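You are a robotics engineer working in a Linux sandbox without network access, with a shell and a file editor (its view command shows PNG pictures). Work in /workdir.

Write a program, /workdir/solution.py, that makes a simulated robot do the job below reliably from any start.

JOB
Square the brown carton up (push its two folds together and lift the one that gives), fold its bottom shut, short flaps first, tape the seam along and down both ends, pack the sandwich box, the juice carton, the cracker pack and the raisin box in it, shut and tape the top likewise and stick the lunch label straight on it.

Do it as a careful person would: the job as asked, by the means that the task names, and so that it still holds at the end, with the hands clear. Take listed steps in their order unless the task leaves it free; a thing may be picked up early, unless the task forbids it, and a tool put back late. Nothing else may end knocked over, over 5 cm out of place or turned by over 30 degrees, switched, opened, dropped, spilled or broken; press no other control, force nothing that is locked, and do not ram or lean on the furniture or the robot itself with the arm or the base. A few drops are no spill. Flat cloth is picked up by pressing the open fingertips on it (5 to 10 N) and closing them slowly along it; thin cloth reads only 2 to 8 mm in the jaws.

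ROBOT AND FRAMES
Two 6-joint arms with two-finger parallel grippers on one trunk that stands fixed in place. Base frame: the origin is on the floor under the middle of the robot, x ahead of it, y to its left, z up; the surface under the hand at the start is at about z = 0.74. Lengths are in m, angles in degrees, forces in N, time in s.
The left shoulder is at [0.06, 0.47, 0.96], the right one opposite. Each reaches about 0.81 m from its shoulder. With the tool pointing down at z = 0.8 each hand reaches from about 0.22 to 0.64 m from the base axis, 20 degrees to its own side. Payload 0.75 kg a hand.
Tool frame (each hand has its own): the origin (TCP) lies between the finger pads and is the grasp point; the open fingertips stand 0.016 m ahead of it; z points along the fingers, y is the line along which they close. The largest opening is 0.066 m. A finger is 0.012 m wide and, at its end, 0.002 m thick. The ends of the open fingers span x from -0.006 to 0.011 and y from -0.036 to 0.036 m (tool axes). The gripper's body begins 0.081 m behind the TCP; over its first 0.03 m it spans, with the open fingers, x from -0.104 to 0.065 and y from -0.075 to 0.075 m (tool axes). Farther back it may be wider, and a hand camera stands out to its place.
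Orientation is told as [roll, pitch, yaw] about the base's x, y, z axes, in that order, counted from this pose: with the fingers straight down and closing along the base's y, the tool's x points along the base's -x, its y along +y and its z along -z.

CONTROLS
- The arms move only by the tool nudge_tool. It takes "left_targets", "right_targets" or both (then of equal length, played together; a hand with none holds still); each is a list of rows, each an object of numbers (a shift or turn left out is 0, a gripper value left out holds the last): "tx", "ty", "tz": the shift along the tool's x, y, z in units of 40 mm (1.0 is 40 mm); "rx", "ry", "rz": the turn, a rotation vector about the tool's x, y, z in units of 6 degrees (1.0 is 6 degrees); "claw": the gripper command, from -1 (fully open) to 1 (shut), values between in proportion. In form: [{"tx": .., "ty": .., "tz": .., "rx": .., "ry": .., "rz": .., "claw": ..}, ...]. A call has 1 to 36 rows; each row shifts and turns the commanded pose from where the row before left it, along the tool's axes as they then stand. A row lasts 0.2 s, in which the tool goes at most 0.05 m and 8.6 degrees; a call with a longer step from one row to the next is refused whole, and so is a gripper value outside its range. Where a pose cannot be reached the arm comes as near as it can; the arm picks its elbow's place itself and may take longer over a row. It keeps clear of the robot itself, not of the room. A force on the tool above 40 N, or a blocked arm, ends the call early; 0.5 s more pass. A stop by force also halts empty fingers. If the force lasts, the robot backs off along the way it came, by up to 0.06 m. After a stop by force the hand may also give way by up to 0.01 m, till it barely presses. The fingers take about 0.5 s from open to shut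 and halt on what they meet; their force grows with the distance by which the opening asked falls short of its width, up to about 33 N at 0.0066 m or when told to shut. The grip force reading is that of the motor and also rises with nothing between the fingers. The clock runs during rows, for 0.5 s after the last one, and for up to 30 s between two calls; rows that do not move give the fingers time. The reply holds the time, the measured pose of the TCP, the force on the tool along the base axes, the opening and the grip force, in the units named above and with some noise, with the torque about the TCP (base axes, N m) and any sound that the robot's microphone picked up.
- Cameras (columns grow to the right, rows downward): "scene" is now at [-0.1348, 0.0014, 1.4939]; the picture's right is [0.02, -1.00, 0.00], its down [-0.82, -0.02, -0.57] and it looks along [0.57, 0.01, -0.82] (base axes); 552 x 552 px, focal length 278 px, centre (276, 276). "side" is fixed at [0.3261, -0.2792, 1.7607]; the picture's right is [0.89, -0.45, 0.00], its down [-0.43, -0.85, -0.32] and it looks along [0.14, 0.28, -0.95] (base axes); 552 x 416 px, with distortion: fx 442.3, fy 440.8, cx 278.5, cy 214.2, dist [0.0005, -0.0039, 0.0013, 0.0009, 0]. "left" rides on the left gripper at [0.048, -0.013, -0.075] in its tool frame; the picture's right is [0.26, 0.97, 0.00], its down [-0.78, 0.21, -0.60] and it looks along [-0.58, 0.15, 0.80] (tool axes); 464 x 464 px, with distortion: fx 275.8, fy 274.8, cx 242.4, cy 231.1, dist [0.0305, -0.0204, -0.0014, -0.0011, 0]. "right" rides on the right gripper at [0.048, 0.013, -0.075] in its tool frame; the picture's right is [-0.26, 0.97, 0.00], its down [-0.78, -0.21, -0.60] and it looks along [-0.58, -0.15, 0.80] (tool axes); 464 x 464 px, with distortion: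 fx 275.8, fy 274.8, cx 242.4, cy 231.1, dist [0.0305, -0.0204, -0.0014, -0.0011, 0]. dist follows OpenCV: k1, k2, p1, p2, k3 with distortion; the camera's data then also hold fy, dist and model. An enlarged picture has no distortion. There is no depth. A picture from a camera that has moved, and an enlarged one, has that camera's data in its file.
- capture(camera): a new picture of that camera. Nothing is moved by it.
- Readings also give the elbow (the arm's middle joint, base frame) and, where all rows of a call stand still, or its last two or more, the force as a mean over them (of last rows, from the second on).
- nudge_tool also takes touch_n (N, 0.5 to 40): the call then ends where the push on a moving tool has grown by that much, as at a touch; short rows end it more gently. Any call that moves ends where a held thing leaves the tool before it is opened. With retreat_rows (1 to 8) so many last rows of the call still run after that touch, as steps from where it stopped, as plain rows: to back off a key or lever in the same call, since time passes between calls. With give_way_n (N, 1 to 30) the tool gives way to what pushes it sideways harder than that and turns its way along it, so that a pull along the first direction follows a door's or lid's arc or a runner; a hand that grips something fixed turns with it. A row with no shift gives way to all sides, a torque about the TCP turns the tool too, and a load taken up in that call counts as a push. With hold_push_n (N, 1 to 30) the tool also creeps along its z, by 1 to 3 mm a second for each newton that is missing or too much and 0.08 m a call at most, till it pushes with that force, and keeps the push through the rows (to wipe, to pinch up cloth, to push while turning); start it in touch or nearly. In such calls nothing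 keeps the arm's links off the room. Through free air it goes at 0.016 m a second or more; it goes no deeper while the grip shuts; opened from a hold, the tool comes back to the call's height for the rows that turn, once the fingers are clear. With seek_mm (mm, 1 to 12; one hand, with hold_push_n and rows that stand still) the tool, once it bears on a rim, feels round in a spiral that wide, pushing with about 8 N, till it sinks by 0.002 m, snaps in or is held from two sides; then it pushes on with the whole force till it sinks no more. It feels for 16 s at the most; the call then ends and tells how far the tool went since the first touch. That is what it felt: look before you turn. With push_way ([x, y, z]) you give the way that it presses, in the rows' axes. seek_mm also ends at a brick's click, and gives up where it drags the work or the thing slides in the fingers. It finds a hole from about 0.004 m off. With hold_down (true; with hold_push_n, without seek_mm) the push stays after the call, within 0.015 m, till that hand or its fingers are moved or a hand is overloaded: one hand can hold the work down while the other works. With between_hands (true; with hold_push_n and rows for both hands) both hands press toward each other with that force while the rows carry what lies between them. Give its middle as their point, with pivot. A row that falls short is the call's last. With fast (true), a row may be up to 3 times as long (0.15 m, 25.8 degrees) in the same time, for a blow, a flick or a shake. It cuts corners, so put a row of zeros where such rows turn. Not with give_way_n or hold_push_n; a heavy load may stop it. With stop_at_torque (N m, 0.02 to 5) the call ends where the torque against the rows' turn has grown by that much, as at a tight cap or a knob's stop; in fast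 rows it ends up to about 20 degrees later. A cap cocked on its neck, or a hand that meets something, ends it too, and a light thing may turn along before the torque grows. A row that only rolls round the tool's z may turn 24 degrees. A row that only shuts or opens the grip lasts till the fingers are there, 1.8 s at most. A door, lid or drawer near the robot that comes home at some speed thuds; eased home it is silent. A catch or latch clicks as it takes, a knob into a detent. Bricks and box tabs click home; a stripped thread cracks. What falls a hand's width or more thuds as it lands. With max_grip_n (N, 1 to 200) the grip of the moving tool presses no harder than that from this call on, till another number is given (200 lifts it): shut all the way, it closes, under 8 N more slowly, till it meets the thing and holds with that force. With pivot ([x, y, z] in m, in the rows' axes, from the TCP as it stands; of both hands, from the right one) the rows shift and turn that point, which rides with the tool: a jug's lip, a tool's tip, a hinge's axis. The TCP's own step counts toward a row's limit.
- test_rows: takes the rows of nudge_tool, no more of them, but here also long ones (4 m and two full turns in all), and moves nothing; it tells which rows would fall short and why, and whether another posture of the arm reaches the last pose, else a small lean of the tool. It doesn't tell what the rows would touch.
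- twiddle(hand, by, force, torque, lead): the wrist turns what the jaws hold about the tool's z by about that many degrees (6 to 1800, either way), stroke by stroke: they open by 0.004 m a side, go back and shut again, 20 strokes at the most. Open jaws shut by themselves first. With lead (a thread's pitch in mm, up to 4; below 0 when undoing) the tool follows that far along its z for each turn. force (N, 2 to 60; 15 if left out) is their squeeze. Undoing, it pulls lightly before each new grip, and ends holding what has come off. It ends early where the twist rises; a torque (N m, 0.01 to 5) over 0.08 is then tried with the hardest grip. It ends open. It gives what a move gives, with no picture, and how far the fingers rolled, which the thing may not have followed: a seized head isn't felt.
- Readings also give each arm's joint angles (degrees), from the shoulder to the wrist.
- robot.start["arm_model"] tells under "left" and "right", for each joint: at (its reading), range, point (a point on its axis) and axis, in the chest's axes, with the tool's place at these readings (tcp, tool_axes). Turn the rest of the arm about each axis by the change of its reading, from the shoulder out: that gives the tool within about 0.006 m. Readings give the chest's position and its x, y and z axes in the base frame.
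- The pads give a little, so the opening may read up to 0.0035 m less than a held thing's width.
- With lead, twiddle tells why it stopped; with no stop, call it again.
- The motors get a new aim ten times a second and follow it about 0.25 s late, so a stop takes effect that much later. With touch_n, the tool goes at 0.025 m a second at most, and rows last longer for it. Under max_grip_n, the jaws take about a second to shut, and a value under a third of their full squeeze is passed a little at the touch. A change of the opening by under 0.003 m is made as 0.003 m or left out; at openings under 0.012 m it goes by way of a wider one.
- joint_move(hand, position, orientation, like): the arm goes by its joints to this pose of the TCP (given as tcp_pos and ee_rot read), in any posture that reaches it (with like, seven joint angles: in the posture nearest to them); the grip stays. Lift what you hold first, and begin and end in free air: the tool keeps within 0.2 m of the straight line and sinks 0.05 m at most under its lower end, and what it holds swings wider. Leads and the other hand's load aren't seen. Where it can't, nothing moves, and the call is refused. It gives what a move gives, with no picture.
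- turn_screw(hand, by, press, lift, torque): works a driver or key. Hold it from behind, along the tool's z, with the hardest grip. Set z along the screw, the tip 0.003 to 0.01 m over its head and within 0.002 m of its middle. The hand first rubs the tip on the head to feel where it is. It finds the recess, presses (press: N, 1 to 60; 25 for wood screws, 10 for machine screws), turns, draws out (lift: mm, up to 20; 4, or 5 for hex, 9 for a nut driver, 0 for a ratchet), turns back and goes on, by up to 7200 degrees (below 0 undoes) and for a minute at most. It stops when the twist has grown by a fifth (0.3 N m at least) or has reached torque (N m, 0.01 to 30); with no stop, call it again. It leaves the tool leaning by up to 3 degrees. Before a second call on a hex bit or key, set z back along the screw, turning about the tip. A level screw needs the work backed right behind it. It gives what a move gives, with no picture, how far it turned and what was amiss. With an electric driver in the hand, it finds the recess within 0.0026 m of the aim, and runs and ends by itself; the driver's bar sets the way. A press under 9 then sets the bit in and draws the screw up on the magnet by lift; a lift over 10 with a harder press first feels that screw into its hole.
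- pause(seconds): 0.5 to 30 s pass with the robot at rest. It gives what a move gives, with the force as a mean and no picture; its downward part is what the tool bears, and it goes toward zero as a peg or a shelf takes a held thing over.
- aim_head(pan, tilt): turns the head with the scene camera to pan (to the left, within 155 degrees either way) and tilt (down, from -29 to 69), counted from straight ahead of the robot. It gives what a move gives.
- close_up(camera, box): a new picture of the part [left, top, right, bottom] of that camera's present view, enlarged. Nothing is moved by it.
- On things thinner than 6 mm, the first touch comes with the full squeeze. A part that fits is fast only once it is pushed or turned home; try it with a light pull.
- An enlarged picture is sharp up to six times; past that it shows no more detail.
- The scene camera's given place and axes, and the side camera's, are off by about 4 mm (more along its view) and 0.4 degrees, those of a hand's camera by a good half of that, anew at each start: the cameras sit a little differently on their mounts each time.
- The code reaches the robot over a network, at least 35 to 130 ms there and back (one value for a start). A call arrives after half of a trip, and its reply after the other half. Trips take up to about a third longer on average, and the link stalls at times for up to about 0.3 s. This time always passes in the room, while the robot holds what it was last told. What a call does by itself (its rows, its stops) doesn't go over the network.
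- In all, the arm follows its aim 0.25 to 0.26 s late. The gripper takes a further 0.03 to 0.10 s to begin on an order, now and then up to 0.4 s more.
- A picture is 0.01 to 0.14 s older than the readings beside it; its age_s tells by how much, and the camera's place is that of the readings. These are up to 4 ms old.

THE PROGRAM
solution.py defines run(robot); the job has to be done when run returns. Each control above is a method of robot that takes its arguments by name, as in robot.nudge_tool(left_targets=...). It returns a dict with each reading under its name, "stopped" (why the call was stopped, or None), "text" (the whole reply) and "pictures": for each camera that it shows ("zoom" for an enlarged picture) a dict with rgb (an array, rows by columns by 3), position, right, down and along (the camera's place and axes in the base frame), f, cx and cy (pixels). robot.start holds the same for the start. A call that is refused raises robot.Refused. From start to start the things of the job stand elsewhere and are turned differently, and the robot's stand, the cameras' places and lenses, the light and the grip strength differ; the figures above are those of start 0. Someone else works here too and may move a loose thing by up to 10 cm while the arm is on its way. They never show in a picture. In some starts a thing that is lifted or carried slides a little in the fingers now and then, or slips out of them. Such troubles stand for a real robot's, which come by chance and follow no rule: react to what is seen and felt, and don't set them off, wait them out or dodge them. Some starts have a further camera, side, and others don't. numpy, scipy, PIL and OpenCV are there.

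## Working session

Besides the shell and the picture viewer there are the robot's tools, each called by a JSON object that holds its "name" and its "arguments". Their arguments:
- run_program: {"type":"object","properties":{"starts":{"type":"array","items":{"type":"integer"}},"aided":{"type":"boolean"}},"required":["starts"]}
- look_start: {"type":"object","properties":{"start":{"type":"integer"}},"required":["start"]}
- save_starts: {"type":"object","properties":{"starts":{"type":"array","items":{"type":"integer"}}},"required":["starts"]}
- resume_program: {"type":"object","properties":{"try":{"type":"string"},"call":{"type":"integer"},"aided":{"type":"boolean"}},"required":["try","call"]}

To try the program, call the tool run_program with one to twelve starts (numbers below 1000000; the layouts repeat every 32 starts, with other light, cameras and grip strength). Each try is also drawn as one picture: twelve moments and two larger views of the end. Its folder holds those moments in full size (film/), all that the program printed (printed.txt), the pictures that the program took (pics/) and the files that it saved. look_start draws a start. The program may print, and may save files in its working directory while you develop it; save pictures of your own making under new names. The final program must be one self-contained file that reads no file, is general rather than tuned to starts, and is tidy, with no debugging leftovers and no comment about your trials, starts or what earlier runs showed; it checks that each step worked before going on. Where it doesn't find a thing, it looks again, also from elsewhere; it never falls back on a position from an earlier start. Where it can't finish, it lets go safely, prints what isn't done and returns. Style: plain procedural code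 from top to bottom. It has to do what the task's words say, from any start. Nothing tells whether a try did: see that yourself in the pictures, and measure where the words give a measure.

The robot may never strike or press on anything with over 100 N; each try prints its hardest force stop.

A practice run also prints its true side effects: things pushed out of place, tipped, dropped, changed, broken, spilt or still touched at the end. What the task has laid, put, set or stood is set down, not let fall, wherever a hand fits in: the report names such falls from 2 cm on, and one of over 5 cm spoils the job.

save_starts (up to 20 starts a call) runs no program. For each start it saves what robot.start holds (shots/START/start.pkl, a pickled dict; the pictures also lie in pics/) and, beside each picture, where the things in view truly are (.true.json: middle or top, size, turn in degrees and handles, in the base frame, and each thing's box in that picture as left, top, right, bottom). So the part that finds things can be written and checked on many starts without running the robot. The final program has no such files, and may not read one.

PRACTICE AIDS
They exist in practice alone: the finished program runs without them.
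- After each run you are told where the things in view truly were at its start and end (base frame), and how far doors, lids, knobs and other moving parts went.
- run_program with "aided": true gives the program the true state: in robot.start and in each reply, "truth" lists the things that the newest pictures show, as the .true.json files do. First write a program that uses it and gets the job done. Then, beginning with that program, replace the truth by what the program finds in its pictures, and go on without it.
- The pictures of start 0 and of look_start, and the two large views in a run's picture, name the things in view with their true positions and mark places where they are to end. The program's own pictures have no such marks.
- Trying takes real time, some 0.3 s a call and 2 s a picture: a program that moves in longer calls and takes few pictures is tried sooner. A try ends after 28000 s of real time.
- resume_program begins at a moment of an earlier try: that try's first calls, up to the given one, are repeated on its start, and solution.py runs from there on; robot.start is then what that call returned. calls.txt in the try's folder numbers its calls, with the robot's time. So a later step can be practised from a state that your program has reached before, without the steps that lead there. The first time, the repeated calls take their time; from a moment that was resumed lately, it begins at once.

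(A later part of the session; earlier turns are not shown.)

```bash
        drag_flat(x[:3], there[:3])
        S["carton"] = np.r_[there[:3], 2]
    else:
        push_folds(x[:3], 2, here[3])


# half the distance between the clamped walls, the place held on them, the height of the origin while it rolls
FIRST_ROLL, SECOND_ROLL = (END, vec(0, -0.012, 0.038), TABLE + 0.165), (FLANK, vec(0, -0.03, 0), TABLE + 0.183)


def clamping(hand, roll, gap=0.0):
    """The open fingertips on a wall, in axes whose x runs from the left hand to the right one."""
    s, up = -SIDE[hand], rx(45) @ Z
    return tip_at(roll[1] - s * (roll[0] + gap) * X, axes(s * cosd(9) * X - sind(9) * up, x=-up))


def roll_ways(start, end, roll):
    """The hands' ways as they lift the carton between them, turn its near side up and set it down."""
    frames = [start]
    for t in np.linspace(0, 1, 7):
        p, R = blend(start, end, t)
        frames.append((vec(p[0], p[1], roll[2]), R @ rx(-90 * t)))
    frames.append((end[0] - 0.004 * Z, end[1] @ rx(-90)))
    return {h: [compose(start, clamping(h, roll, 0.015))] + [compose(f, clamping(h, roll)) for f in frames]
            + [compose(frames[-1], clamping(h, roll, 0.02))] for h in HANDS}


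def roll_over(start, end, roll):
    ways, a, b = roll_ways(start, end, roll), start[1][:, 0], end[1][:, 0]
    for h in HANDS:
        approach(h, [shifted(ways[h][0], 0.1 * Z + 0.01 * SIDE[h] * a)] + ways[h], grip=0.066)
    move(*[way[0] for way in ways.values()])
    move(*[way[1] for way in ways.values()], speed=0.04)
    move(*[way[1] for way in ways.values()], push={"left": 10 * a, "right": -10 * a}, least=3)
    watch("clamped")
    move(*[way[2:-2] for way in ways.values()], speed=0.08, push={"left": 10 * b, "right": -10 * b})
    watch("rolled")
    move(*[way[-2] for way in ways.values()], speed=0.05)
    watch("down")
    move(*[way[-1] for way in ways.values()], push={h: 0 * Z for h in HANDS}, speed=0.06)
    move(*[shifted(ways[h][-1], 0.13 * Z + 0.02 * SIDE[h] * b) for h in HANDS])


def stand_bottom_up():
    cam = carton_picture()
    x, miss = see_tube(cam)
    other, other_miss = fit_carton(cam, standing(ON_FLAPS, OPEN), S["carton"][:3])
    seen("on flaps", other, other_miss, ON_FLAPS)
    if other_miss < min(miss, MATCH):
        S["carton"] = other
        return True
    if miss > MATCH or abs(x[3] - 90) > 12:
        raise Trouble("the carton does not lie as it should")
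    start = middle_of_tube(x, (0.075 + FIRST_ROLL[1][2]) * cosd(x[3]))

    def cost(x):
        carton = lying(x, ON_FLAPS)
        return cramped(x) + strains(roll_ways(start, carton, FIRST_ROLL)) + strains(creasing_ways(carton, 140)) + strain("right", [compose(carton, NEAR_FLAP)])

    goal = best_place(cost, vec(max(0.365, S["edge"] + 0.085), -0.01, -90), (0.02, 0.02, 6))
    roll_over(start, lying(goal, ON_FLAPS), FIRST_ROLL)
    S["carton"] = np.r_[goal, 90]
    mark_carton(ON_FLAPS, TIP)


LEFT_FLAP = tip_at(vec(0, 0.077, 0.0925), axes(-cosd(30) * Z - sind(30) * X, x=-X))
NEAR_FLAP = tip_at(vec(0, -0.077, 0.096), axes(-Z - 0.2 * X, x=X))


def righting_way(x, goal):
    """The left hand's way as it takes the carton by a long flap from lying on its end to standing upright."""
    corners, way = slab(vec(-END, -FLANK, -LID), 2 * END * X, 2 * FLANK * Y, (LID + TIP) * Z), []
    for t in np.linspace(0, 1, 9):
        p, R = blend(compose(lying(x, ON_END), TOWARD_ROBOT), lying(goal + (0, 0, 180), ON_BOTTOM), t)
        way.append(compose((vec(p[0], p[1], TABLE - (corners @ R[2]).min() + 0.012 * abs(sind(180 * t)) ** 0.5), R), LEFT_FLAP))
    return [compose(way[0], (-0.06 * Z, np.eye(3)))] + way


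def packing_place():
    return vec(max(0.36, S["edge"] + 0.085), 0, -105)


def lay_on_end():
    cam = carton_picture()
    x, miss = fit_carton(cam, standing(ON_FLAPS, SHUT), S["carton"])
    other, other_miss = fit_carton(cam, on_end, S["carton"])
    seen("taped", x, miss, ON_FLAPS)
    seen("on end", other, other_miss, ON_END)
    if other_miss < min(miss, MATCH):
        S["carton"] = other
        return True
    if miss > MATCH:
        raise Trouble("the carton does not stand as it should")
    start = lying((x[0], x[1], wrap(x[2] + 20, 180) - 110), ON_FLAPS)

    def cost(x):
        ways = roll_ways(start, lying(x - (0, 0, 90), ON_END), SECOND_ROLL)
        return cramped(x - (0.03, 0, 0)) + strains(ways) + strain("left", righting_way(x, packing_place())[:5])

    goal = best_place(cost, vec(max(0.425, S["edge"] + 0.11), 0, -10), (0.02, 0.02, 6))
    roll_over(start, lying(goal - (0, 0, 90), ON_END), SECOND_ROLL)
    S["carton"] = goal
    mark("carton", lying(goal, ON_END), (-TIP, -FLANK, -END), (LID, FLANK, END))


def stand_upright():
    cam = carton_picture()
    x, miss = fit_carton(cam, on_end, S["carton"])
    other, other_miss = fit_carton(cam, standing(ON_BOTTOM, OPEN), S["carton"])
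    seen("on end", x, miss, ON_END)
    seen("upright", other, other_miss, ON_BOTTOM)
    if other_miss < min(miss, MATCH):
        S["carton"] = other
        return True
    if miss > MATCH:
        raise Trouble("the carton does not lie as it should")
    mark("carton", lying(x, ON_END), (-TIP, -FLANK, -END), (LID, FLANK, END))

    def cost(goal):
        carton = lying(goal, ON_BOTTOM)
        packing = sum(strain("left", stowing_way(lying(goal + (0, 0, 180), ON_BOTTOM), name)[::2]) for name in PACKS)
        return cramped(goal) + strain("left", righting_way(x, goal)) + packing + strains(creasing_ways(carton, 130)) + strain("right", [compose(carton, NEAR_FLAP)])

    goal = best_place(cost, packing_place(), (0.02, 0.02, 6))
    way = righting_way(x, goal)
    approach("left", way, grip=0.05)
    go("left", way[1], speed=0.07)
    pinch_flap("left")
    go("left", way[2:], speed=0.08, spin=25)
    watch("righted")
    S["carton"] = goal
    mark_carton(ON_BOTTOM, TIP)
    jaws("left", 0.03)
    step("left", 0.07 * Z)


def pinch_flap(hand):
    width = jaws(hand, 0, 4)
    note("flap", width)
E
cat > src/50_shut.py <<'E'


# ------------------------------------------------------------------ folding

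SHORT_RIM, LONG_RIM = 0.048, 0.051  # the flaps' hinges above the carton's origin


def on_short_flap(carton, hand, angle, gap=0.0055):
    """The shut fingertips on the outside of this hand's short flap, folded so far."""
    s, lean = -SIDE[hand], np.interp(angle, (0, 90, 145), (35, 27, 18))
    point = vec(-0.105 * s, 0.006, SHORT_RIM) + ry(s * angle) @ vec(-gap * s, 0, 0.06)
    return compose(carton, tip_at(point, axes(vec(s * sind(lean), 0.08, -cosd(lean)), x=-Y)))


def creasing_ways(carton, most):
    return {h: [on_short_flap(carton, h, 0, 0.035)] + [on_short_flap(carton, h, a) for a in np.linspace(0, most, 5)] for h in HANDS}


def fold_short_flaps(level):
    carton, angles = see_carton(level, (40, 0, 0), -90, flaps=True)
    if angles[0] > 45:
        return True
    most = 140 if level == ON_FLAPS else 130
    for h, way in creasing_ways(carton, most).items():
        approach(h, way, grip=0)
    move(*[[on_short_flap(carton, h, a) for a in range(0, most + 1, 10)] for h in HANDS], speed=0.07)
    call("pause", seconds=13)
    watch("creasing")
    move(*[[on_short_flap(carton, h, a, 0.012) for a in range(most - 10, 40, -15)] for h in HANDS], speed=0.08)
    move(*[shifted(aim_of(h), 0.05 * Z + 0.03 * SIDE[h] * carton[1][:, 0]) for h in HANDS])


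def on_long_flap(carton, hand, angle):
    """The side of the shut fingers on the edge of this hand's long flap, folded so far."""
    s, lean = -SIDE[hand], np.interp(angle, (30, 70, 88), (91, 76, 66))
    R = axes(vec(0, -s * sind(lean), -cosd(lean)), x=s * Z)
    edge = vec(-0.02 * s, 0.075 * s, LONG_RIM) + rx(s * angle) @ vec(0, 0.004 * s, 0.076)
    return compose(carton, (edge - R @ vec(-0.0096 * s, 0, 0.002), R))


def on_both_short_flaps(carton, height):
    return compose(carton, tip_at(vec(0, -0.015, LONG_RIM + height), axes(0.36 * Y - Z, x=Y - 0.17 * X)))


def across_seam(carton, along, across, height=0.0):
    """The left hand's shut fingers lying on the long flaps."""
    R = axes(vec(0, -sind(71), -cosd(71)), x=Z)
    return compose(carton, (vec(along, across, LONG_RIM + 0.003 + height) - R @ vec(-0.006, 0, 0.016), R))


def taping_cost(x, level):
    """How hard it is to fold the long flaps, to tape them and to do the next step with the carton here."""
    carton, held = lying(x, level), hanging(44, 0, 0)
    cost = cramped(x) + strains({h: [on_long_flap(carton, h, a) for a in (0, 45, 88)] for h in HANDS})
    cost += strain("right", [compose(carton, NEAR_FLAP)]) + strain("right", [on_both_short_flaps(carton, z) for z in (0.1, 0)])
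    cost += strain("left", [across_seam(carton, 0, -0.04, 0.06), across_seam(carton, 0, -0.032), across_seam(carton, 0.02, 0.045)])
    way = taping_way(carton, held)
    gun = np.vstack([placed(compose(pose, held), GUN_POINTS) for pose in way])
    cost += strain("right", way) + lack(gap_to(gun, BODY + [box for name, box in S["things"].items() if name[:3] not in ("car", "gun")]), 0.02)
    if level == ON_BOTTOM:
        return cost + strain("right", labelling_way(carton)[::3])
    return cost + strains({h: [compose(lying(x - (0, 0, 90), level), clamping(h, SECOND_ROLL, 0.015))] for h in HANDS})


def turn_for_taping(level):
    carton = see_carton(level, CREASED, -60)
    goal = best_place(lambda x: taping_cost(x, level), vec(max(0.355, S["edge"] + 0.09), -0.05, -28), (0.02, 0.02, 6))
    if norm((S["carton"] - goal) * (1, 1, 0.0025)) < 0.02:
        return True
    way = [compose(blend(carton, lying(goal, level), t), NEAR_FLAP) for t in np.linspace(0, 1, 9)]
    approach("right", [shifted(way[0], 0.07 * Z)] + way, grip=0.04)
    go("right", way[0], speed=0.07)
    pinch_flap("right")
    go("right", way, spin=25)
    S["carton"] = goal
    mark_carton(level, TIP)
    jaws("right", 0.03)
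    step("right", 0.06 * Z)


def fold_long_flaps(level):
    carton, angles = see_carton(level, (75, 25, 25), -30, flaps=True)
    if min(angles[1:]) > 36:
        return True
    w = carton[1][:, 1]
    left, right = ([on_long_flap(carton, h, a) for a in range(0, 89, 8)] for h in HANDS)
    approach("left", [shifted(left[0], 0.03 * Z + 0.03 * w)] + left, grip=0)
    approach("right", [on_both_short_flaps(carton, z) for z in (0.1, 0)], grip=0.066)
    go("right", on_both_short_flaps(carton, 0.03))
    go("right", on_both_short_flaps(carton, -0.016), speed=0.04)
    go("left", shifted(left[0], 0.008 * Z), speed=0.06)
    go("left", left[:2], speed=0.04, push=-6 * Z - 1.5 * w)
    go("left", left[2:7], speed=0.05, push=-8 * Z)
    watch("48")
    go("right", [shifted(on_both_short_flaps(carton, z), -out * w) for z, out in ((0.04, 0.015), (0.11, 0.04))])
    go("left", left[7:], speed=0.04)
    approach("right", [shifted(right[0], 0.03 * Z - 0.03 * w)] + right, grip=0)
    go("right", shifted(right[0], 0.008 * Z), speed=0.06)
    go("right", right[:2], speed=0.04, push=-6 * Z + 1.5 * w)
    go("right", right[2:6], speed=0.05, push=-8 * Z)
    watch("40")
    go("left", [on_long_flap(carton, "left", a) for a in (75, 60, 45)], speed=0.05, push=0 * Z)
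    step("left", 0.04 * Z + 0.03 * w)
    go("right", right[6:], speed=0.04)
    call("pause", seconds=6)
    go("right", [on_long_flap(carton, "right", a) for a in (75, 60, 45)], speed=0.05, push=0 * Z)
    step("right", 0.04 * Z - 0.05 * w)
E
cat > src/55_tape.py <<'E'


# ------------------------------------------------------------------- taping

GUN_POINTS = np.vstack([HANDLE[0], ROLL[0, ::3], ROLL[0, 1::3], drum(*ROLLER[:2], 0.014, -0.029, 0.029)[0, ::3]])
NOSE_DOWN = np.column_stack([-Z, X, -Y])


def hanging(droop_angle, across, lift):
    """The gun in the tool's axes, as it hangs from the fingers."""
    R = np.column_stack([vec(cosd(droop_angle), 0, sind(droop_angle)), -Y, vec(sind(droop_angle), 0, -cosd(droop_angle))])
    return vec(0, 0, 0.006) + R @ vec(0.053, 0.018 + across, 0.021 + lift), R


def gun_arc(gun):
    """The hand's way from the gun lying flat to the gun hanging free, its nose staying on the table at first."""
    grasps = [compose(gun, (vec(-0.053, -0.017, -0.005 + 0.02 * sind(lean)), rx(-lean) @ np.diag([1, -1, -1]))) for lean in (0, 4, 8, 12, 16)]
    grasp, nose = max(grasps, key=lambda pose: min(0.008, gap_to(placed(pose, GRIPPER), BODY))), gun[1][:, 0]
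    return [shifted(grasp, 0.22 * sind(a) * Z + 0.2 * (1 - cosd(a)) * nose) for a in range(0, 51, 10)] + [shifted(grasp, 0.24 * Z + 0.06 * nose)]


def take_gun():
    park("right")
    look_for_gun()
    way = gun_arc(S["at"]["gun"])
    approach("right", [shifted(way[0], 0.09 * Z)] + way, grip=0.066)
    go("right", shifted(way[0], 0.045 * Z))
    cam = hand_picture("right")
    gun = settle(cam, gun_parts(cam), S["at"]["gun"], (0.003, 0.003, 0))
    note("gun", (gun[0] - S["at"]["gun"][0]) * 1000, share(cam, colour(cam, "red"), placed(gun, HANDLE)))
    if norm(gun[0] - S["at"]["gun"][0]) > 0.02 or share(cam, colour(cam, "red"), placed(gun, HANDLE)) < 0.6:
        raise Trouble("the tape gun has been moved")
    note_gun(gun)
    way = gun_arc(gun)
    go("right", shifted(way[0], 0.035 * Z), grip=0.042, least=3)
    go("right", way[0], speed=0.06)
    width = jaws("right", 0, 6, max_grip_n=15)
    note("gun width", width)
    if not 0.015 < width < 0.027:
        raise Trouble("the fingers have missed the tape gun's handle")
    take_up("right", "gun", placed(hanging(44, 0, 0), GUN_POINTS), (0.42, vec(0.06, 0, 0.04)))
    del S["things"]["gun handle"]
    go("right", way[1:], speed=0.07)
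    jaws("right", 0, max_grip_n=200)


def gun_in_hand():
    """Hold the gun up before the head to see how it hangs in the fingers."""
    R = rz(-25) @ NOSE_DOWN
    approach("right", [compose((vec(0.2, -0.22, 0.93) - R @ ROLLER, R), inverse(hanging(44, 0, 0)))])
    cam, tool = head_picture(vec(0.2, -0.22, 1), 0.15), pose_of("right")
    strand = drum(*ROLLER[:2], ROLLER_RADIUS, -0.023, 0.025)
    strand[0, 14:22, :2] = 0.06, 0.045
    tape, solids = colour(cam, "tape"), np.concatenate([np.maximum(ROLL, (0.02, -1, -1)), strand])
    x, _ = best_of(lambda x: under(cam, tape - 0.3, placed(compose(tool, hanging(*x)), solids))[0], [vec(a, 0, 0.005) for a in (30, 44, 58)], (3, 0.004, 0.004))
    note("held", x, share(cam, tape, placed(compose(tool, hanging(*x)), solids)), width_of("right"))
    seen_gun(compose(tool, hanging(*x)))
    if share(cam, tape, placed(compose(tool, hanging(*x)), solids)) < 0.45 or not 28 < x[0] < 62:
        raise Trouble("the tape gun does not hang as it should")
    return hanging(*x)


def lay_gun():
    gun = S["at"]["gun"]
    way = gun_arc(shifted(gun, -0.006 * gun[1][:, 0]))[::-1]
    approach("right", way)
    go("right", way[1:3], speed=0.07)
    S["load"]["right"] = (0.0, np.zeros(3))
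    go("right", way[3:], speed=0.07)
    jaws("right", 0.042)
    let_go("right")
    note_gun(gun)
    step("right", 0.1 * Z)


def rolling(carton, held, along, height, lean):
    """The tool pose that has the gun's roller here, its handle leaning so far toward the near end."""
    R = ry(-lean) @ NOSE_DOWN
    return compose(carton, compose((vec(along, 0, LID + height) - R @ ROLLER, R), inverse(held)))


def taping_way(carton, held):
    out, r = END + ROLLER_RADIUS, ROLLER_RADIUS
    return [rolling(carton, held, *at) for at in ((out + 0.02, 0.035, 3), (out + 0.02, -0.043, 0), (0.05, r, 15), (-END, r, 25),
                                                  (-out, r, 55), (-out, -0.043, 63), (-out - 0.07, 0.005, 35))]


def bear_on(hand, pose, push):
    """Press at this pose and follow till the surface is met; returns how much farther it lies than thought."""
    way, depth = unit(push), 0.0
    for _ in range(2):
        go(hand, shifted(pose, depth * way), push=push, speed=0.03, least=3)
        depth += np.clip((placed(pose_of(hand), S["point"][hand]) - placed(aim_of(hand), S["point"][hand])) @ way, -0.008, 0.008)
        note("bear", round(depth * 1000, 1), force_on(hand))
    go(hand, shifted(pose, depth * way), speed=0.03)
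    return depth


def draw_tape(carton, held):
    """Hold the flaps shut with the left hand and roll the tape up the far end, along the seam and down the near end."""
    u, w = carton[1][:, 0], carton[1][:, 1]
    out, r, low = END + ROLLER_RADIUS, ROLLER_RADIUS, -0.043

    def at(along, height, lean):
        return rolling(carton, held, along, height, lean)

    approach("left", [across_seam(carton, 0, -0.04, 0.06), across_seam(carton, 0, -0.032)], grip=0)
    go("left", across_seam(carton, 0, -0.032), speed=0.05, push=-10 * Z)
    go("left", across_seam(carton, 0, -0.032), push=-20 * Z, least=3)
    watch("ruler")
    mark_carton(carton[0][2], LID + 0.03)
    S["point"]["right"] = placed(held, ROLLER)
    approach("right", taping_way(carton, held))
    go("right", at(out + 0.02, low, 0), speed=0.07)
    go("right", at(out, low, 0), speed=0.03)
    far = out - bear_on("right", at(out, low, 0), -9 * u)
    watch("touch")
    go("right", [at(far, -0.015, 0), at(far, r + 0.006, 0)], speed=0.035)
    go("right", at(END - 0.006, r + 0.003, 6), speed=0.02, push=-6 * Z - u, least=4)
    top = r - bear_on("right", at(END - 0.008, r, 8), -12 * Z)
    go("right", at(0.05, top, 15), speed=0.04)
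    watch("top")
    go("left", across_seam(carton, 0, -0.032, 0.006), push=0 * Z, least=2)
    go("left", across_seam(carton, 0.02, 0.045, 0.03))
    go("left", across_seam(carton, 0.02, 0.045), speed=0.05)
    go("left", across_seam(carton, 0.02, 0.045), push=-15 * Z, least=3)
    top -= bear_on("right", at(0.05, top, 15), -12 * Z)
    go("right", [at(0, top, 18), at(-END + 0.004, top, 22)], speed=0.04)
    go("right", at(-END, top, 50), push=-6 * Z)
    watch("edge")
    go("right", at(-out - 0.008, r + 0.003, 58), speed=0.03, push=-2 * Z)
    go("right", at(-out - 0.008, -0.004, 63), speed=0.03, push=0 * Z)
    near = bear_on("right", at(-out, -0.004, 63), 10 * u) - out
    watch("wall")
    go("right", at(near, low, 63), speed=0.03)
    watch("down")
    go("right", at(-out - 0.01, low + 0.002, 60), speed=0.04, push=0 * Z)
    go("right", [at(-out - 0.07, 0.005, 35), at(-out - 0.07, 0.065, 20)], speed=0.06)
    S["point"]["right"] = 0.016 * Z
    go("left", across_seam(carton, 0.02, 0.045, 0.03), push=0 * Z)
    step("left", 0.05 * Z + 0.05 * w)


def tape_seam(level):
    carton, angles = see_carton(level, (75, 70, 70), -30, flaps=True)
    if min(angles[1:]) > 75:
        tape_pictures(carton)
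        return True
    take_gun()
    draw_tape(carton, gun_in_hand())
    lay_gun()
E
cat > src/60_pack.py <<'E'


# ------------------------------------------------------------------ packing

# Per pack: its place along and across the carton and the height it rests at; how far from its middle it is held;
# the lean of the fingers on it, and its own tilt lengthwise and sideways as it is set down.
STOWAGE = {"sandwich box": (0.056, -0.002, 0.008, 0.045, 20, 8, 20), "juice carton": (-0.056, -0.003, 0.008, 0.042, 24, 8, -20),
           "cracker pack": (0, -0.008, 0.008, 0.034, 24, 8, 0), "raisin box": (0, -0.03, 0.036, 0.017, 24, 4, 0)}


def pack_grasp(name):
    """The tool in the axes of a pack whose y runs along it."""
    offset, lean = STOWAGE[name][3:5]
    return tip_at(vec(0, -offset, PACKS[name][1][2] / 2 - 0.014), axes(-cosd(lean) * Z - sind(lean) * Y, x=Y))


def stowing_way(carton, name):
    along, across, rest, _, _, tilt, roll = STOWAGE[name]
    corners, way = (CORNERS - 0.5) * PACKS[name][1][[1, 0, 2]], []
    for out, rolled, height in ((0.5, 0.5, 0.198), (0.5, 0.5, rest + 0.1), (0.9, 1, rest + 0.04), (1, 1, rest + 0.012), (1, 1, rest)):
        R = ry(-roll * rolled) @ rx(-tilt)
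        middle = vec(along * out, across, TABLE - ON_BOTTOM + height - (corners @ R[2]).min())
        way.append(compose(carton, compose((middle, R), pack_grasp(name))))
    return way


def grasps_on(name, pose):
    return [compose(compose(pose, (0 * Z, rz(yaw))), pack_grasp(name)) for yaw in (90, -90)]


def take_pack(name):
    sides, last = PACKS[name][1], S["at"][name][0]

    def find(cam):
        return find_pack(cam, name, last, 0.03) or find_pack(cam, name, last, 0.14) or find_pack(cam, name, vec(0.38, 0.2), 0.34)

    pose = seek(name, find, "left", last, 0.2)
    note_pack(name, pose)
    box = S["things"].pop(name)
    options = [(strain("left", [shifted(g, 0.07 * Z), g]) + wrist_turn(g), k) for k, g in enumerate(grasps_on(name, pose))]
    note("grasps", options)
    S["things"][name], k = box, min(options)[1]
    grasp = grasps_on(name, pose)[k]
    approach("left", [shifted(grasp, 0.07 * Z), grasp], grip=0.066)
    go("left", shifted(grasp, 0.03 * Z), speed=0.07)
    cam = hand_picture("left")
    own, solid = pack_mask(cam, name, pose[0]), block(0 * X, sides)
    near = settle(cam, [(own - 0.3, solid)], pose)
    note("pack", (near[0] - pose[0]) * 1000, numbers_of(near)[2] - numbers_of(pose)[2], share(cam, own, placed(near, solid)))
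    if norm(near[0] - pose[0]) > 0.025 or share(cam, own, placed(near, solid)) < 0.55:
        raise Trouble(f"the {name} has been moved")
    grasp = grasps_on(name, near)[k]
    go("left", shifted(grasp, 0.025 * Z), grip=min(sides[1] + 0.022, 0.066), speed=0.05)
    go("left", grasp, speed=0.06)
    width = jaws("left", 0, 4)
    note("width", width)
    if not sides[2] - 0.006 < width < sides[1] + 0.005:
        raise Trouble(f"the fingers have missed the {name}")
    take_up("left", name, placed(inverse(pack_grasp(name)), lattice(-sides[[1, 0, 2]] / 2, sides[[1, 0, 2]] / 2)))
    step("left", 0.03 * Z, speed=0.05)
    step("left", 0.06 * Z)


def wrist_turn(pose):
    """A small penalty for a pose that turns the left hand far from how it goes into the carton."""
    return norm(rotvec(pose[1].T @ axes(0.4 * X - Z, x=-X))) / 100


def share_inside(cam, carton, name):
    """How much of the pack's colour shows in the open carton, against the size of the pack's top."""
    length, breadth, _ = PACKS[name][1]
    inside = placed(carton, block(-0.01 * Z, (0.2, 0.14, 0.06)))
    return under(cam, colour(cam, PACKS[name][0]), inside)[0] / under(cam, colour(cam, "red"), placed(carton, block(0 * Z, (breadth, length, 0))))[1]


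def pack(name):
    carton = see_carton(ON_BOTTOM, OPEN, 75)
    if S["holding"] != name:
        inside = share_inside(head_picture(carton[0], 0.16), carton, name)
        note("inside", name, inside)
        if name not in S["things"] and inside > 0.06:
            return True
        take_pack(name)
    way = stowing_way(carton, name)
    approach("left", way)
    go("left", way[1:3], speed=0.08)
    go("left", way[3:], speed=0.04)
    watch("stowed")
    st("left")
    jaws("left", width_of("left") + 0.01)
    let_go("left")
    go("left", [shifted(way[3], 0.01 * Z), way[2], way[1], shifted(way[1], 0.07 * Z)], speed=0.08)


# ---------------------------------------------------------------- labelling

LABEL_ACROSS = -0.032


def on_label(along, across, height, pitch):
    return tip_at(vec(along, across, height), axes(cosd(pitch) * X - sind(pitch) * Z, x=Y))


def labelling_way(carton):
    """The label's free end is set down first, and the rest is laid back from there."""
    arc = [(0.057 - 0.102 * cosd(a), 0.102 * sind(a) + 0.009, pitch) for a, pitch in ((35, 34), (25, 36), (15, 38), (7, 40), (0, 42))]
    return [compose(carton, on_label(along, LABEL_ACROSS, LID + height, pitch)) for along, height, pitch in [(-0.021, 0.105, 33), (-0.021, 0.075, 33)] + arc]


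def take_label():
    look_for_feeder()
    label = S["at"]["label"]
    a, grasp = label[1][:, 0], compose(label, on_label(-0.046, 0, 0, 33))
    approach("right", [shifted(grasp, 0.05 * Z - 0.03 * a), grasp], grip=0.036)
    go("right", shifted(grasp, 0.02 * Z - 0.03 * a), speed=0.06)
    cam = hand_picture("right")
    near = settle(cam, label_parts(cam), label)
    note("label", (near[0] - label[0]) * 1000, numbers_of(near)[2] - numbers_of(label)[2], share(cam, colour(cam, "green"), placed(near, LABEL_BAND)))
    if norm(near[0] - label[0]) > 0.02 or share(cam, colour(cam, "green"), placed(near, LABEL_BAND)) < 0.3:
        raise Trouble("the label has been moved")
    grasp = compose((near[0], label[1]), on_label(-0.046, 0, 0, 33))
    go("right", [shifted(grasp, -0.025 * a), grasp], speed=0.04)
    jaws("right", 0, 4)
    take_up("right", "label", lattice((-0.038, -0.06, 0.016), (0.038, 0.06, 0.12)))
    go("right", [shifted(grasp, 0.02 * Z), shifted(grasp, 0.05 * Z - 0.01 * a)], speed=0.03)
    step("right", 0.09 * Z - 0.03 * a, speed=0.05)
    watch("peeled")


def stick_label():
    carton = see_carton(ON_BOTTOM, SHUT, -30)
    u, yaw = carton[1][:, 0], S["carton"][2]
    label = find_label(head_picture(carton[0] + LID * Z, 0.15), carton[0] + LID * Z, 0.12, yaw + np.arange(-30, 31, 15))
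    if label is not None:
        note("label at", numbers_of(compose(inverse(carton), label)))
        return True
    if S["holding"] != "label":
        take_label()
    way = labelling_way(carton)
    approach("right", way)
    go("right", way[1], speed=0.04)
    go("right", way[2:], speed=0.03)
    watch("laid")
    hold = [across_seam(carton, 0.015, LABEL_ACROSS - 0.015, height) for height in (0.05, 0.003)]
    approach("left", hold, grip=0)
    go("left", hold[1], speed=0.05)
    go("left", hold[1], push=-10 * Z, least=3)
    jaws("right", 0.012)
    let_go("right")
    step("right", -0.03 * u, speed=0.03)
    step("right", 0.05 * Z - 0.03 * u)
    watch("let go")
    go("left", hold[0], push=0 * Z)
    park("left")
    rub_label(carton)


def rub_label(carton):
    """Smooth the label down with the open fingertips, from its middle to either end."""
    for opening in (0.052, 0.018):
        for end in (-0.052, 0.052):
            way = [compose(carton, tip_at(vec(along, LABEL_ACROSS, LID + height), axes(sind(28) * X - cosd(28) * Z, x=-X)))
                   for along, height in ((0, 0.03), (0, 0.003), (end, 0.003), (end, 0.03))]
            approach("right", way, grip=opening)
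            go("right", way[1], speed=0.05)
            go("right", way[1], push=-8 * Z, least=2)
            go("right", way[2], speed=0.04)
            go("right", way[3], push=0 * Z)
E
cat > src/80_run.py <<'E'


# ------------------------------------------------------------------ the job

def withdraw():
    """After a mishap: free both hands, raise them, and put the tape gun back."""
    if S["holding"] not in (None, "label"):
        hand = next(iter(S["held"]))
        if width_of(hand) < 0.008:
            let_go(hand)
    for hand in HANDS:
        S["point"][hand] = 0.016 * Z
        try:
            wake(hand)
            if hand not in S["held"]:
                jaws(hand, min(width_of(hand) + 0.015, 0.066), max_grip_n=200)
            step(hand, 0.05 * Z - 0.02 * aim_of(hand)[1][:, 2], push=0 * Z, speed=0.06)
        except (Trouble, S["robot"].Refused):
            take_stock(hand)
    if S["holding"] == "gun":
        lay_gun()
    park(*HANDS)


def see_to(step_of_job, *arguments):
    """Repeat a step till it is seen to be done; each round looks first and acts only if it has to."""
    why = "it does not come out right"
    for _ in range(6):
        try:
            if step_of_job(*arguments):
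                return
        except (Trouble, S["robot"].Refused) as trouble:
            why = trouble
            note("TROUBLE", trouble)
            try:
                withdraw()
            except (Trouble, S["robot"].Refused):
                for hand in HANDS:
                    take_stock(hand)
    raise Trouble(why)


def get_ready():
    if "carton" not in S:
        calibrate()
    survey()
    return True


JOB = [("find the things", get_ready),
       ("square the carton up", square_up),
       ("stand it bottom up", stand_bottom_up),
       ("fold the short bottom flaps", fold_short_flaps, ON_FLAPS),
       ("turn it for taping", turn_for_taping, ON_FLAPS),
       ("fold the long bottom flaps", fold_long_flaps, ON_FLAPS),
       ("tape the bottom", tape_seam, ON_FLAPS),
       ("lay it on its end", lay_on_end),
       ("stand it upright", stand_upright),
       *[("pack the " + name, pack, name) for name in PACKS],
       ("fold the short top flaps", fold_short_flaps, ON_BOTTOM),
       ("turn it for taping", turn_for_taping, ON_BOTTOM),
       ("fold the long top flaps", fold_long_flaps, ON_BOTTOM),
       ("tape the top", tape_seam, ON_BOTTOM),
       ("stick the label on", stick_label)]


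def run(robot):
    begin(robot)
    for k, (_, *step_of_job) in enumerate(JOB):
        try:
            see_to(*step_of_job)
        except Trouble as trouble:
            print(f"Stopped, since {trouble}. Not done:", "; ".join(name for name, *_ in JOB[k:]))
            return
    print("The carton is packed, taped and labelled.")
E
python3 - <<'E'
s=open('/workdir/src/00_base.py').read()
s=s.replace("held={},","held={}, holding=None,")
s=s.replace('''def gap_to(points, boxes):''','''def take_up(hand, name, points, load=(0.0, np.zeros(3))):
    """Note that this hand holds a thing that takes up these points in the tool's axes."""
    S["holding"], S["held"], S["load"][hand] = name, {hand: points}, load
    S["things"].pop(name, None)


def let_go(hand):
    S["holding"], S["held"], S["load"][hand] = None, {}, (0.0, np.zeros(3))


def gap_to(points, boxes):''')
s=s.replace('''    for hand in hands:
        travel(hand, np.r_[arm_angles(hand, HOME[hand]), 0, 100, 0], grip)''','''    for hand in hands:
        home = np.r_[arm_angles(hand, HOME[hand]), 0, 100, 0]
        if np.abs(S["aim"][hand] - home).max() > 5:
            travel(hand, home, grip)''')
s=s.replace("            lack = max(0, need","            short = max(0, need").replace("10000 * lack","10000 * short")
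open('/workdir/src/00_base.py','w').write(s)
E
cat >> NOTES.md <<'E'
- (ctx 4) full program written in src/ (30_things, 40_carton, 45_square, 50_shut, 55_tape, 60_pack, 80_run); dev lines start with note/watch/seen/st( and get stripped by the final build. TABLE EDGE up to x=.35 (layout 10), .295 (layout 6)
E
```

```text
(no output)
```

```bash
cd /workdir && ls -la . src && wc -l src/*.py
```

```text
.:
total 400
drwxr-xr-x 10 agent agent   4096 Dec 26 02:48 .
drwxr-xr-x 22 root  root    4096 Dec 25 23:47 ..
drwxr-xr-x  2 agent agent   4096 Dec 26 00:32 __pycache__
-rw-r--r--  1 agent agent 152197 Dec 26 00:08 cal1.pkl
-rw-r--r--  1 agent agent   1072 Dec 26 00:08 cal1.py
-rw-r--r--  1 agent agent   2826 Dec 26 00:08 cal2.py
-rw-r--r--  1 agent agent   2083 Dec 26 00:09 cal3.py
-rw-r--r--  1 agent agent    743 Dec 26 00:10 cal4.py
drwxr-xr-x  2 agent agent   4096 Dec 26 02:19 ck
-rw-r--r--  1 agent agent   3709 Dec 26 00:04 ck_a.pkl
-rw-r--r--  1 agent agent    549 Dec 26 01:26 defl.py
-rw-r--r--  1 agent agent   3598 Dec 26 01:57 dev.py
-rw-r--r--  1 agent agent    929 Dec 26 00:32 dry.py
-rw-r--r--  1 agent agent   8731 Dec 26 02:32 exp.py
-rw-r--r--  1 agent agent   4034 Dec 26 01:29 exp_flaps.py
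-rw-r--r--  1 agent agent   5363 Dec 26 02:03 exp_head.py
-rw-r--r--  1 agent agent   3308 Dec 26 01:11 exp_long.py
-rw-r--r--  1 agent agent   2299 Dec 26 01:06 exp_pinch.py
-rw-r--r--  1 agent agent   3915 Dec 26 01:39 exp_tape.py
-rw-r--r--  1 agent agent   1112 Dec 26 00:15 give.py
-rw-r--r--  1 agent agent   1068 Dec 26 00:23 give2.py
-rw-r--r--  1 agent agent    835 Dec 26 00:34 gripview.py
-rw-r--r--  1 agent agent   1344 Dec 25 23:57 kin.py
-rw-r--r--  1 agent agent   1573 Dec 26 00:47 lay.py
-rwxr-xr-x  1 agent agent     67 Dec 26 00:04 lg.sh
-rw-r--r--  1 agent agent   3001 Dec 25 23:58 lib0.py
-rw-r--r--  1 agent agent   5589 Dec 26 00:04 lib1.py
-rwxr-xr-x  1 agent agent    128 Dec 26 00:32 mk.sh
-rw-r--r--  1 agent agent    680 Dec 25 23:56 mont.py
-rw-r--r--  1 agent agent   1107 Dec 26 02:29 off.py
drwxr-xr-x  2 agent agent   4096 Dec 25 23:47 pics
-rw-r--r--  1 agent agent   1898 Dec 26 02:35 pk.py
-rw-r--r--  1 agent agent    610 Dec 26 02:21 plans.py
-rw-r--r--  1 agent agent    489 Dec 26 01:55 rec.py
drwxr-xr-x 72 agent agent   4096 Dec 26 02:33 runs
drwxr-xr-x 18 agent agent   4096 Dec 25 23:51 shots
-rw-r--r--  1 agent agent  50279 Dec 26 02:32 solution.py
drwxr-xr-x  2 agent agent   4096 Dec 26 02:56 src
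drwxr-xr-x  3 agent agent   4096 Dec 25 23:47 start0
-rw-r--r--  1 agent agent   1339 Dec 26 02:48 t1.py
-rw-r--r--  1 agent agent    875 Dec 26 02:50 t2.py
drwxr-xr-x  2 agent agent   4096 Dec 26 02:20 v
-rw-r--r--  1 agent agent   4200 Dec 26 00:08 vis0.py
-rwxr-xr-x  1 agent agent    299 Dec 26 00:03 zz.sh

src:
total 108
drwxr-xr-x  2 agent agent  4096 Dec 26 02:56 .
drwxr-xr-x 10 agent agent  4096 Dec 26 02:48 ..
-rw-r--r--  1 agent agent 17960 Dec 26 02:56 00_base.py
-rw-r--r--  1 agent agent 13824 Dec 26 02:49 10_vision.py
-rw-r--r--  1 agent agent  5438 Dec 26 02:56 20_flat.py
-rw-r--r--  1 agent agent  6301 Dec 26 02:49 30_things.py
-rw-r--r--  1 agent agent  4498 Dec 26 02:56 40_carton.py
-rw-r--r--  1 agent agent 12020 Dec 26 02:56 45_square.py
-rw-r--r--  1 agent agent  5345 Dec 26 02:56 50_shut.py
-rw-r--r--  1 agent agent  7148 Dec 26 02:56 55_tape.py
-rw-r--r--  1 agent agent  7610 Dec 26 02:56 60_pack.py
-rw-r--r--  1 agent agent  2582 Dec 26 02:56 80_run.py
  491 src/00_base.py
  304 src/10_vision.py
  112 src/20_flat.py
  141 src/30_things.py
  102 src/40_carton.py
  262 src/45_square.py
  107 src/50_shut.py
  151 src/55_tape.py
  168 src/60_pack.py
   75 src/80_run.py
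 1913 total
```

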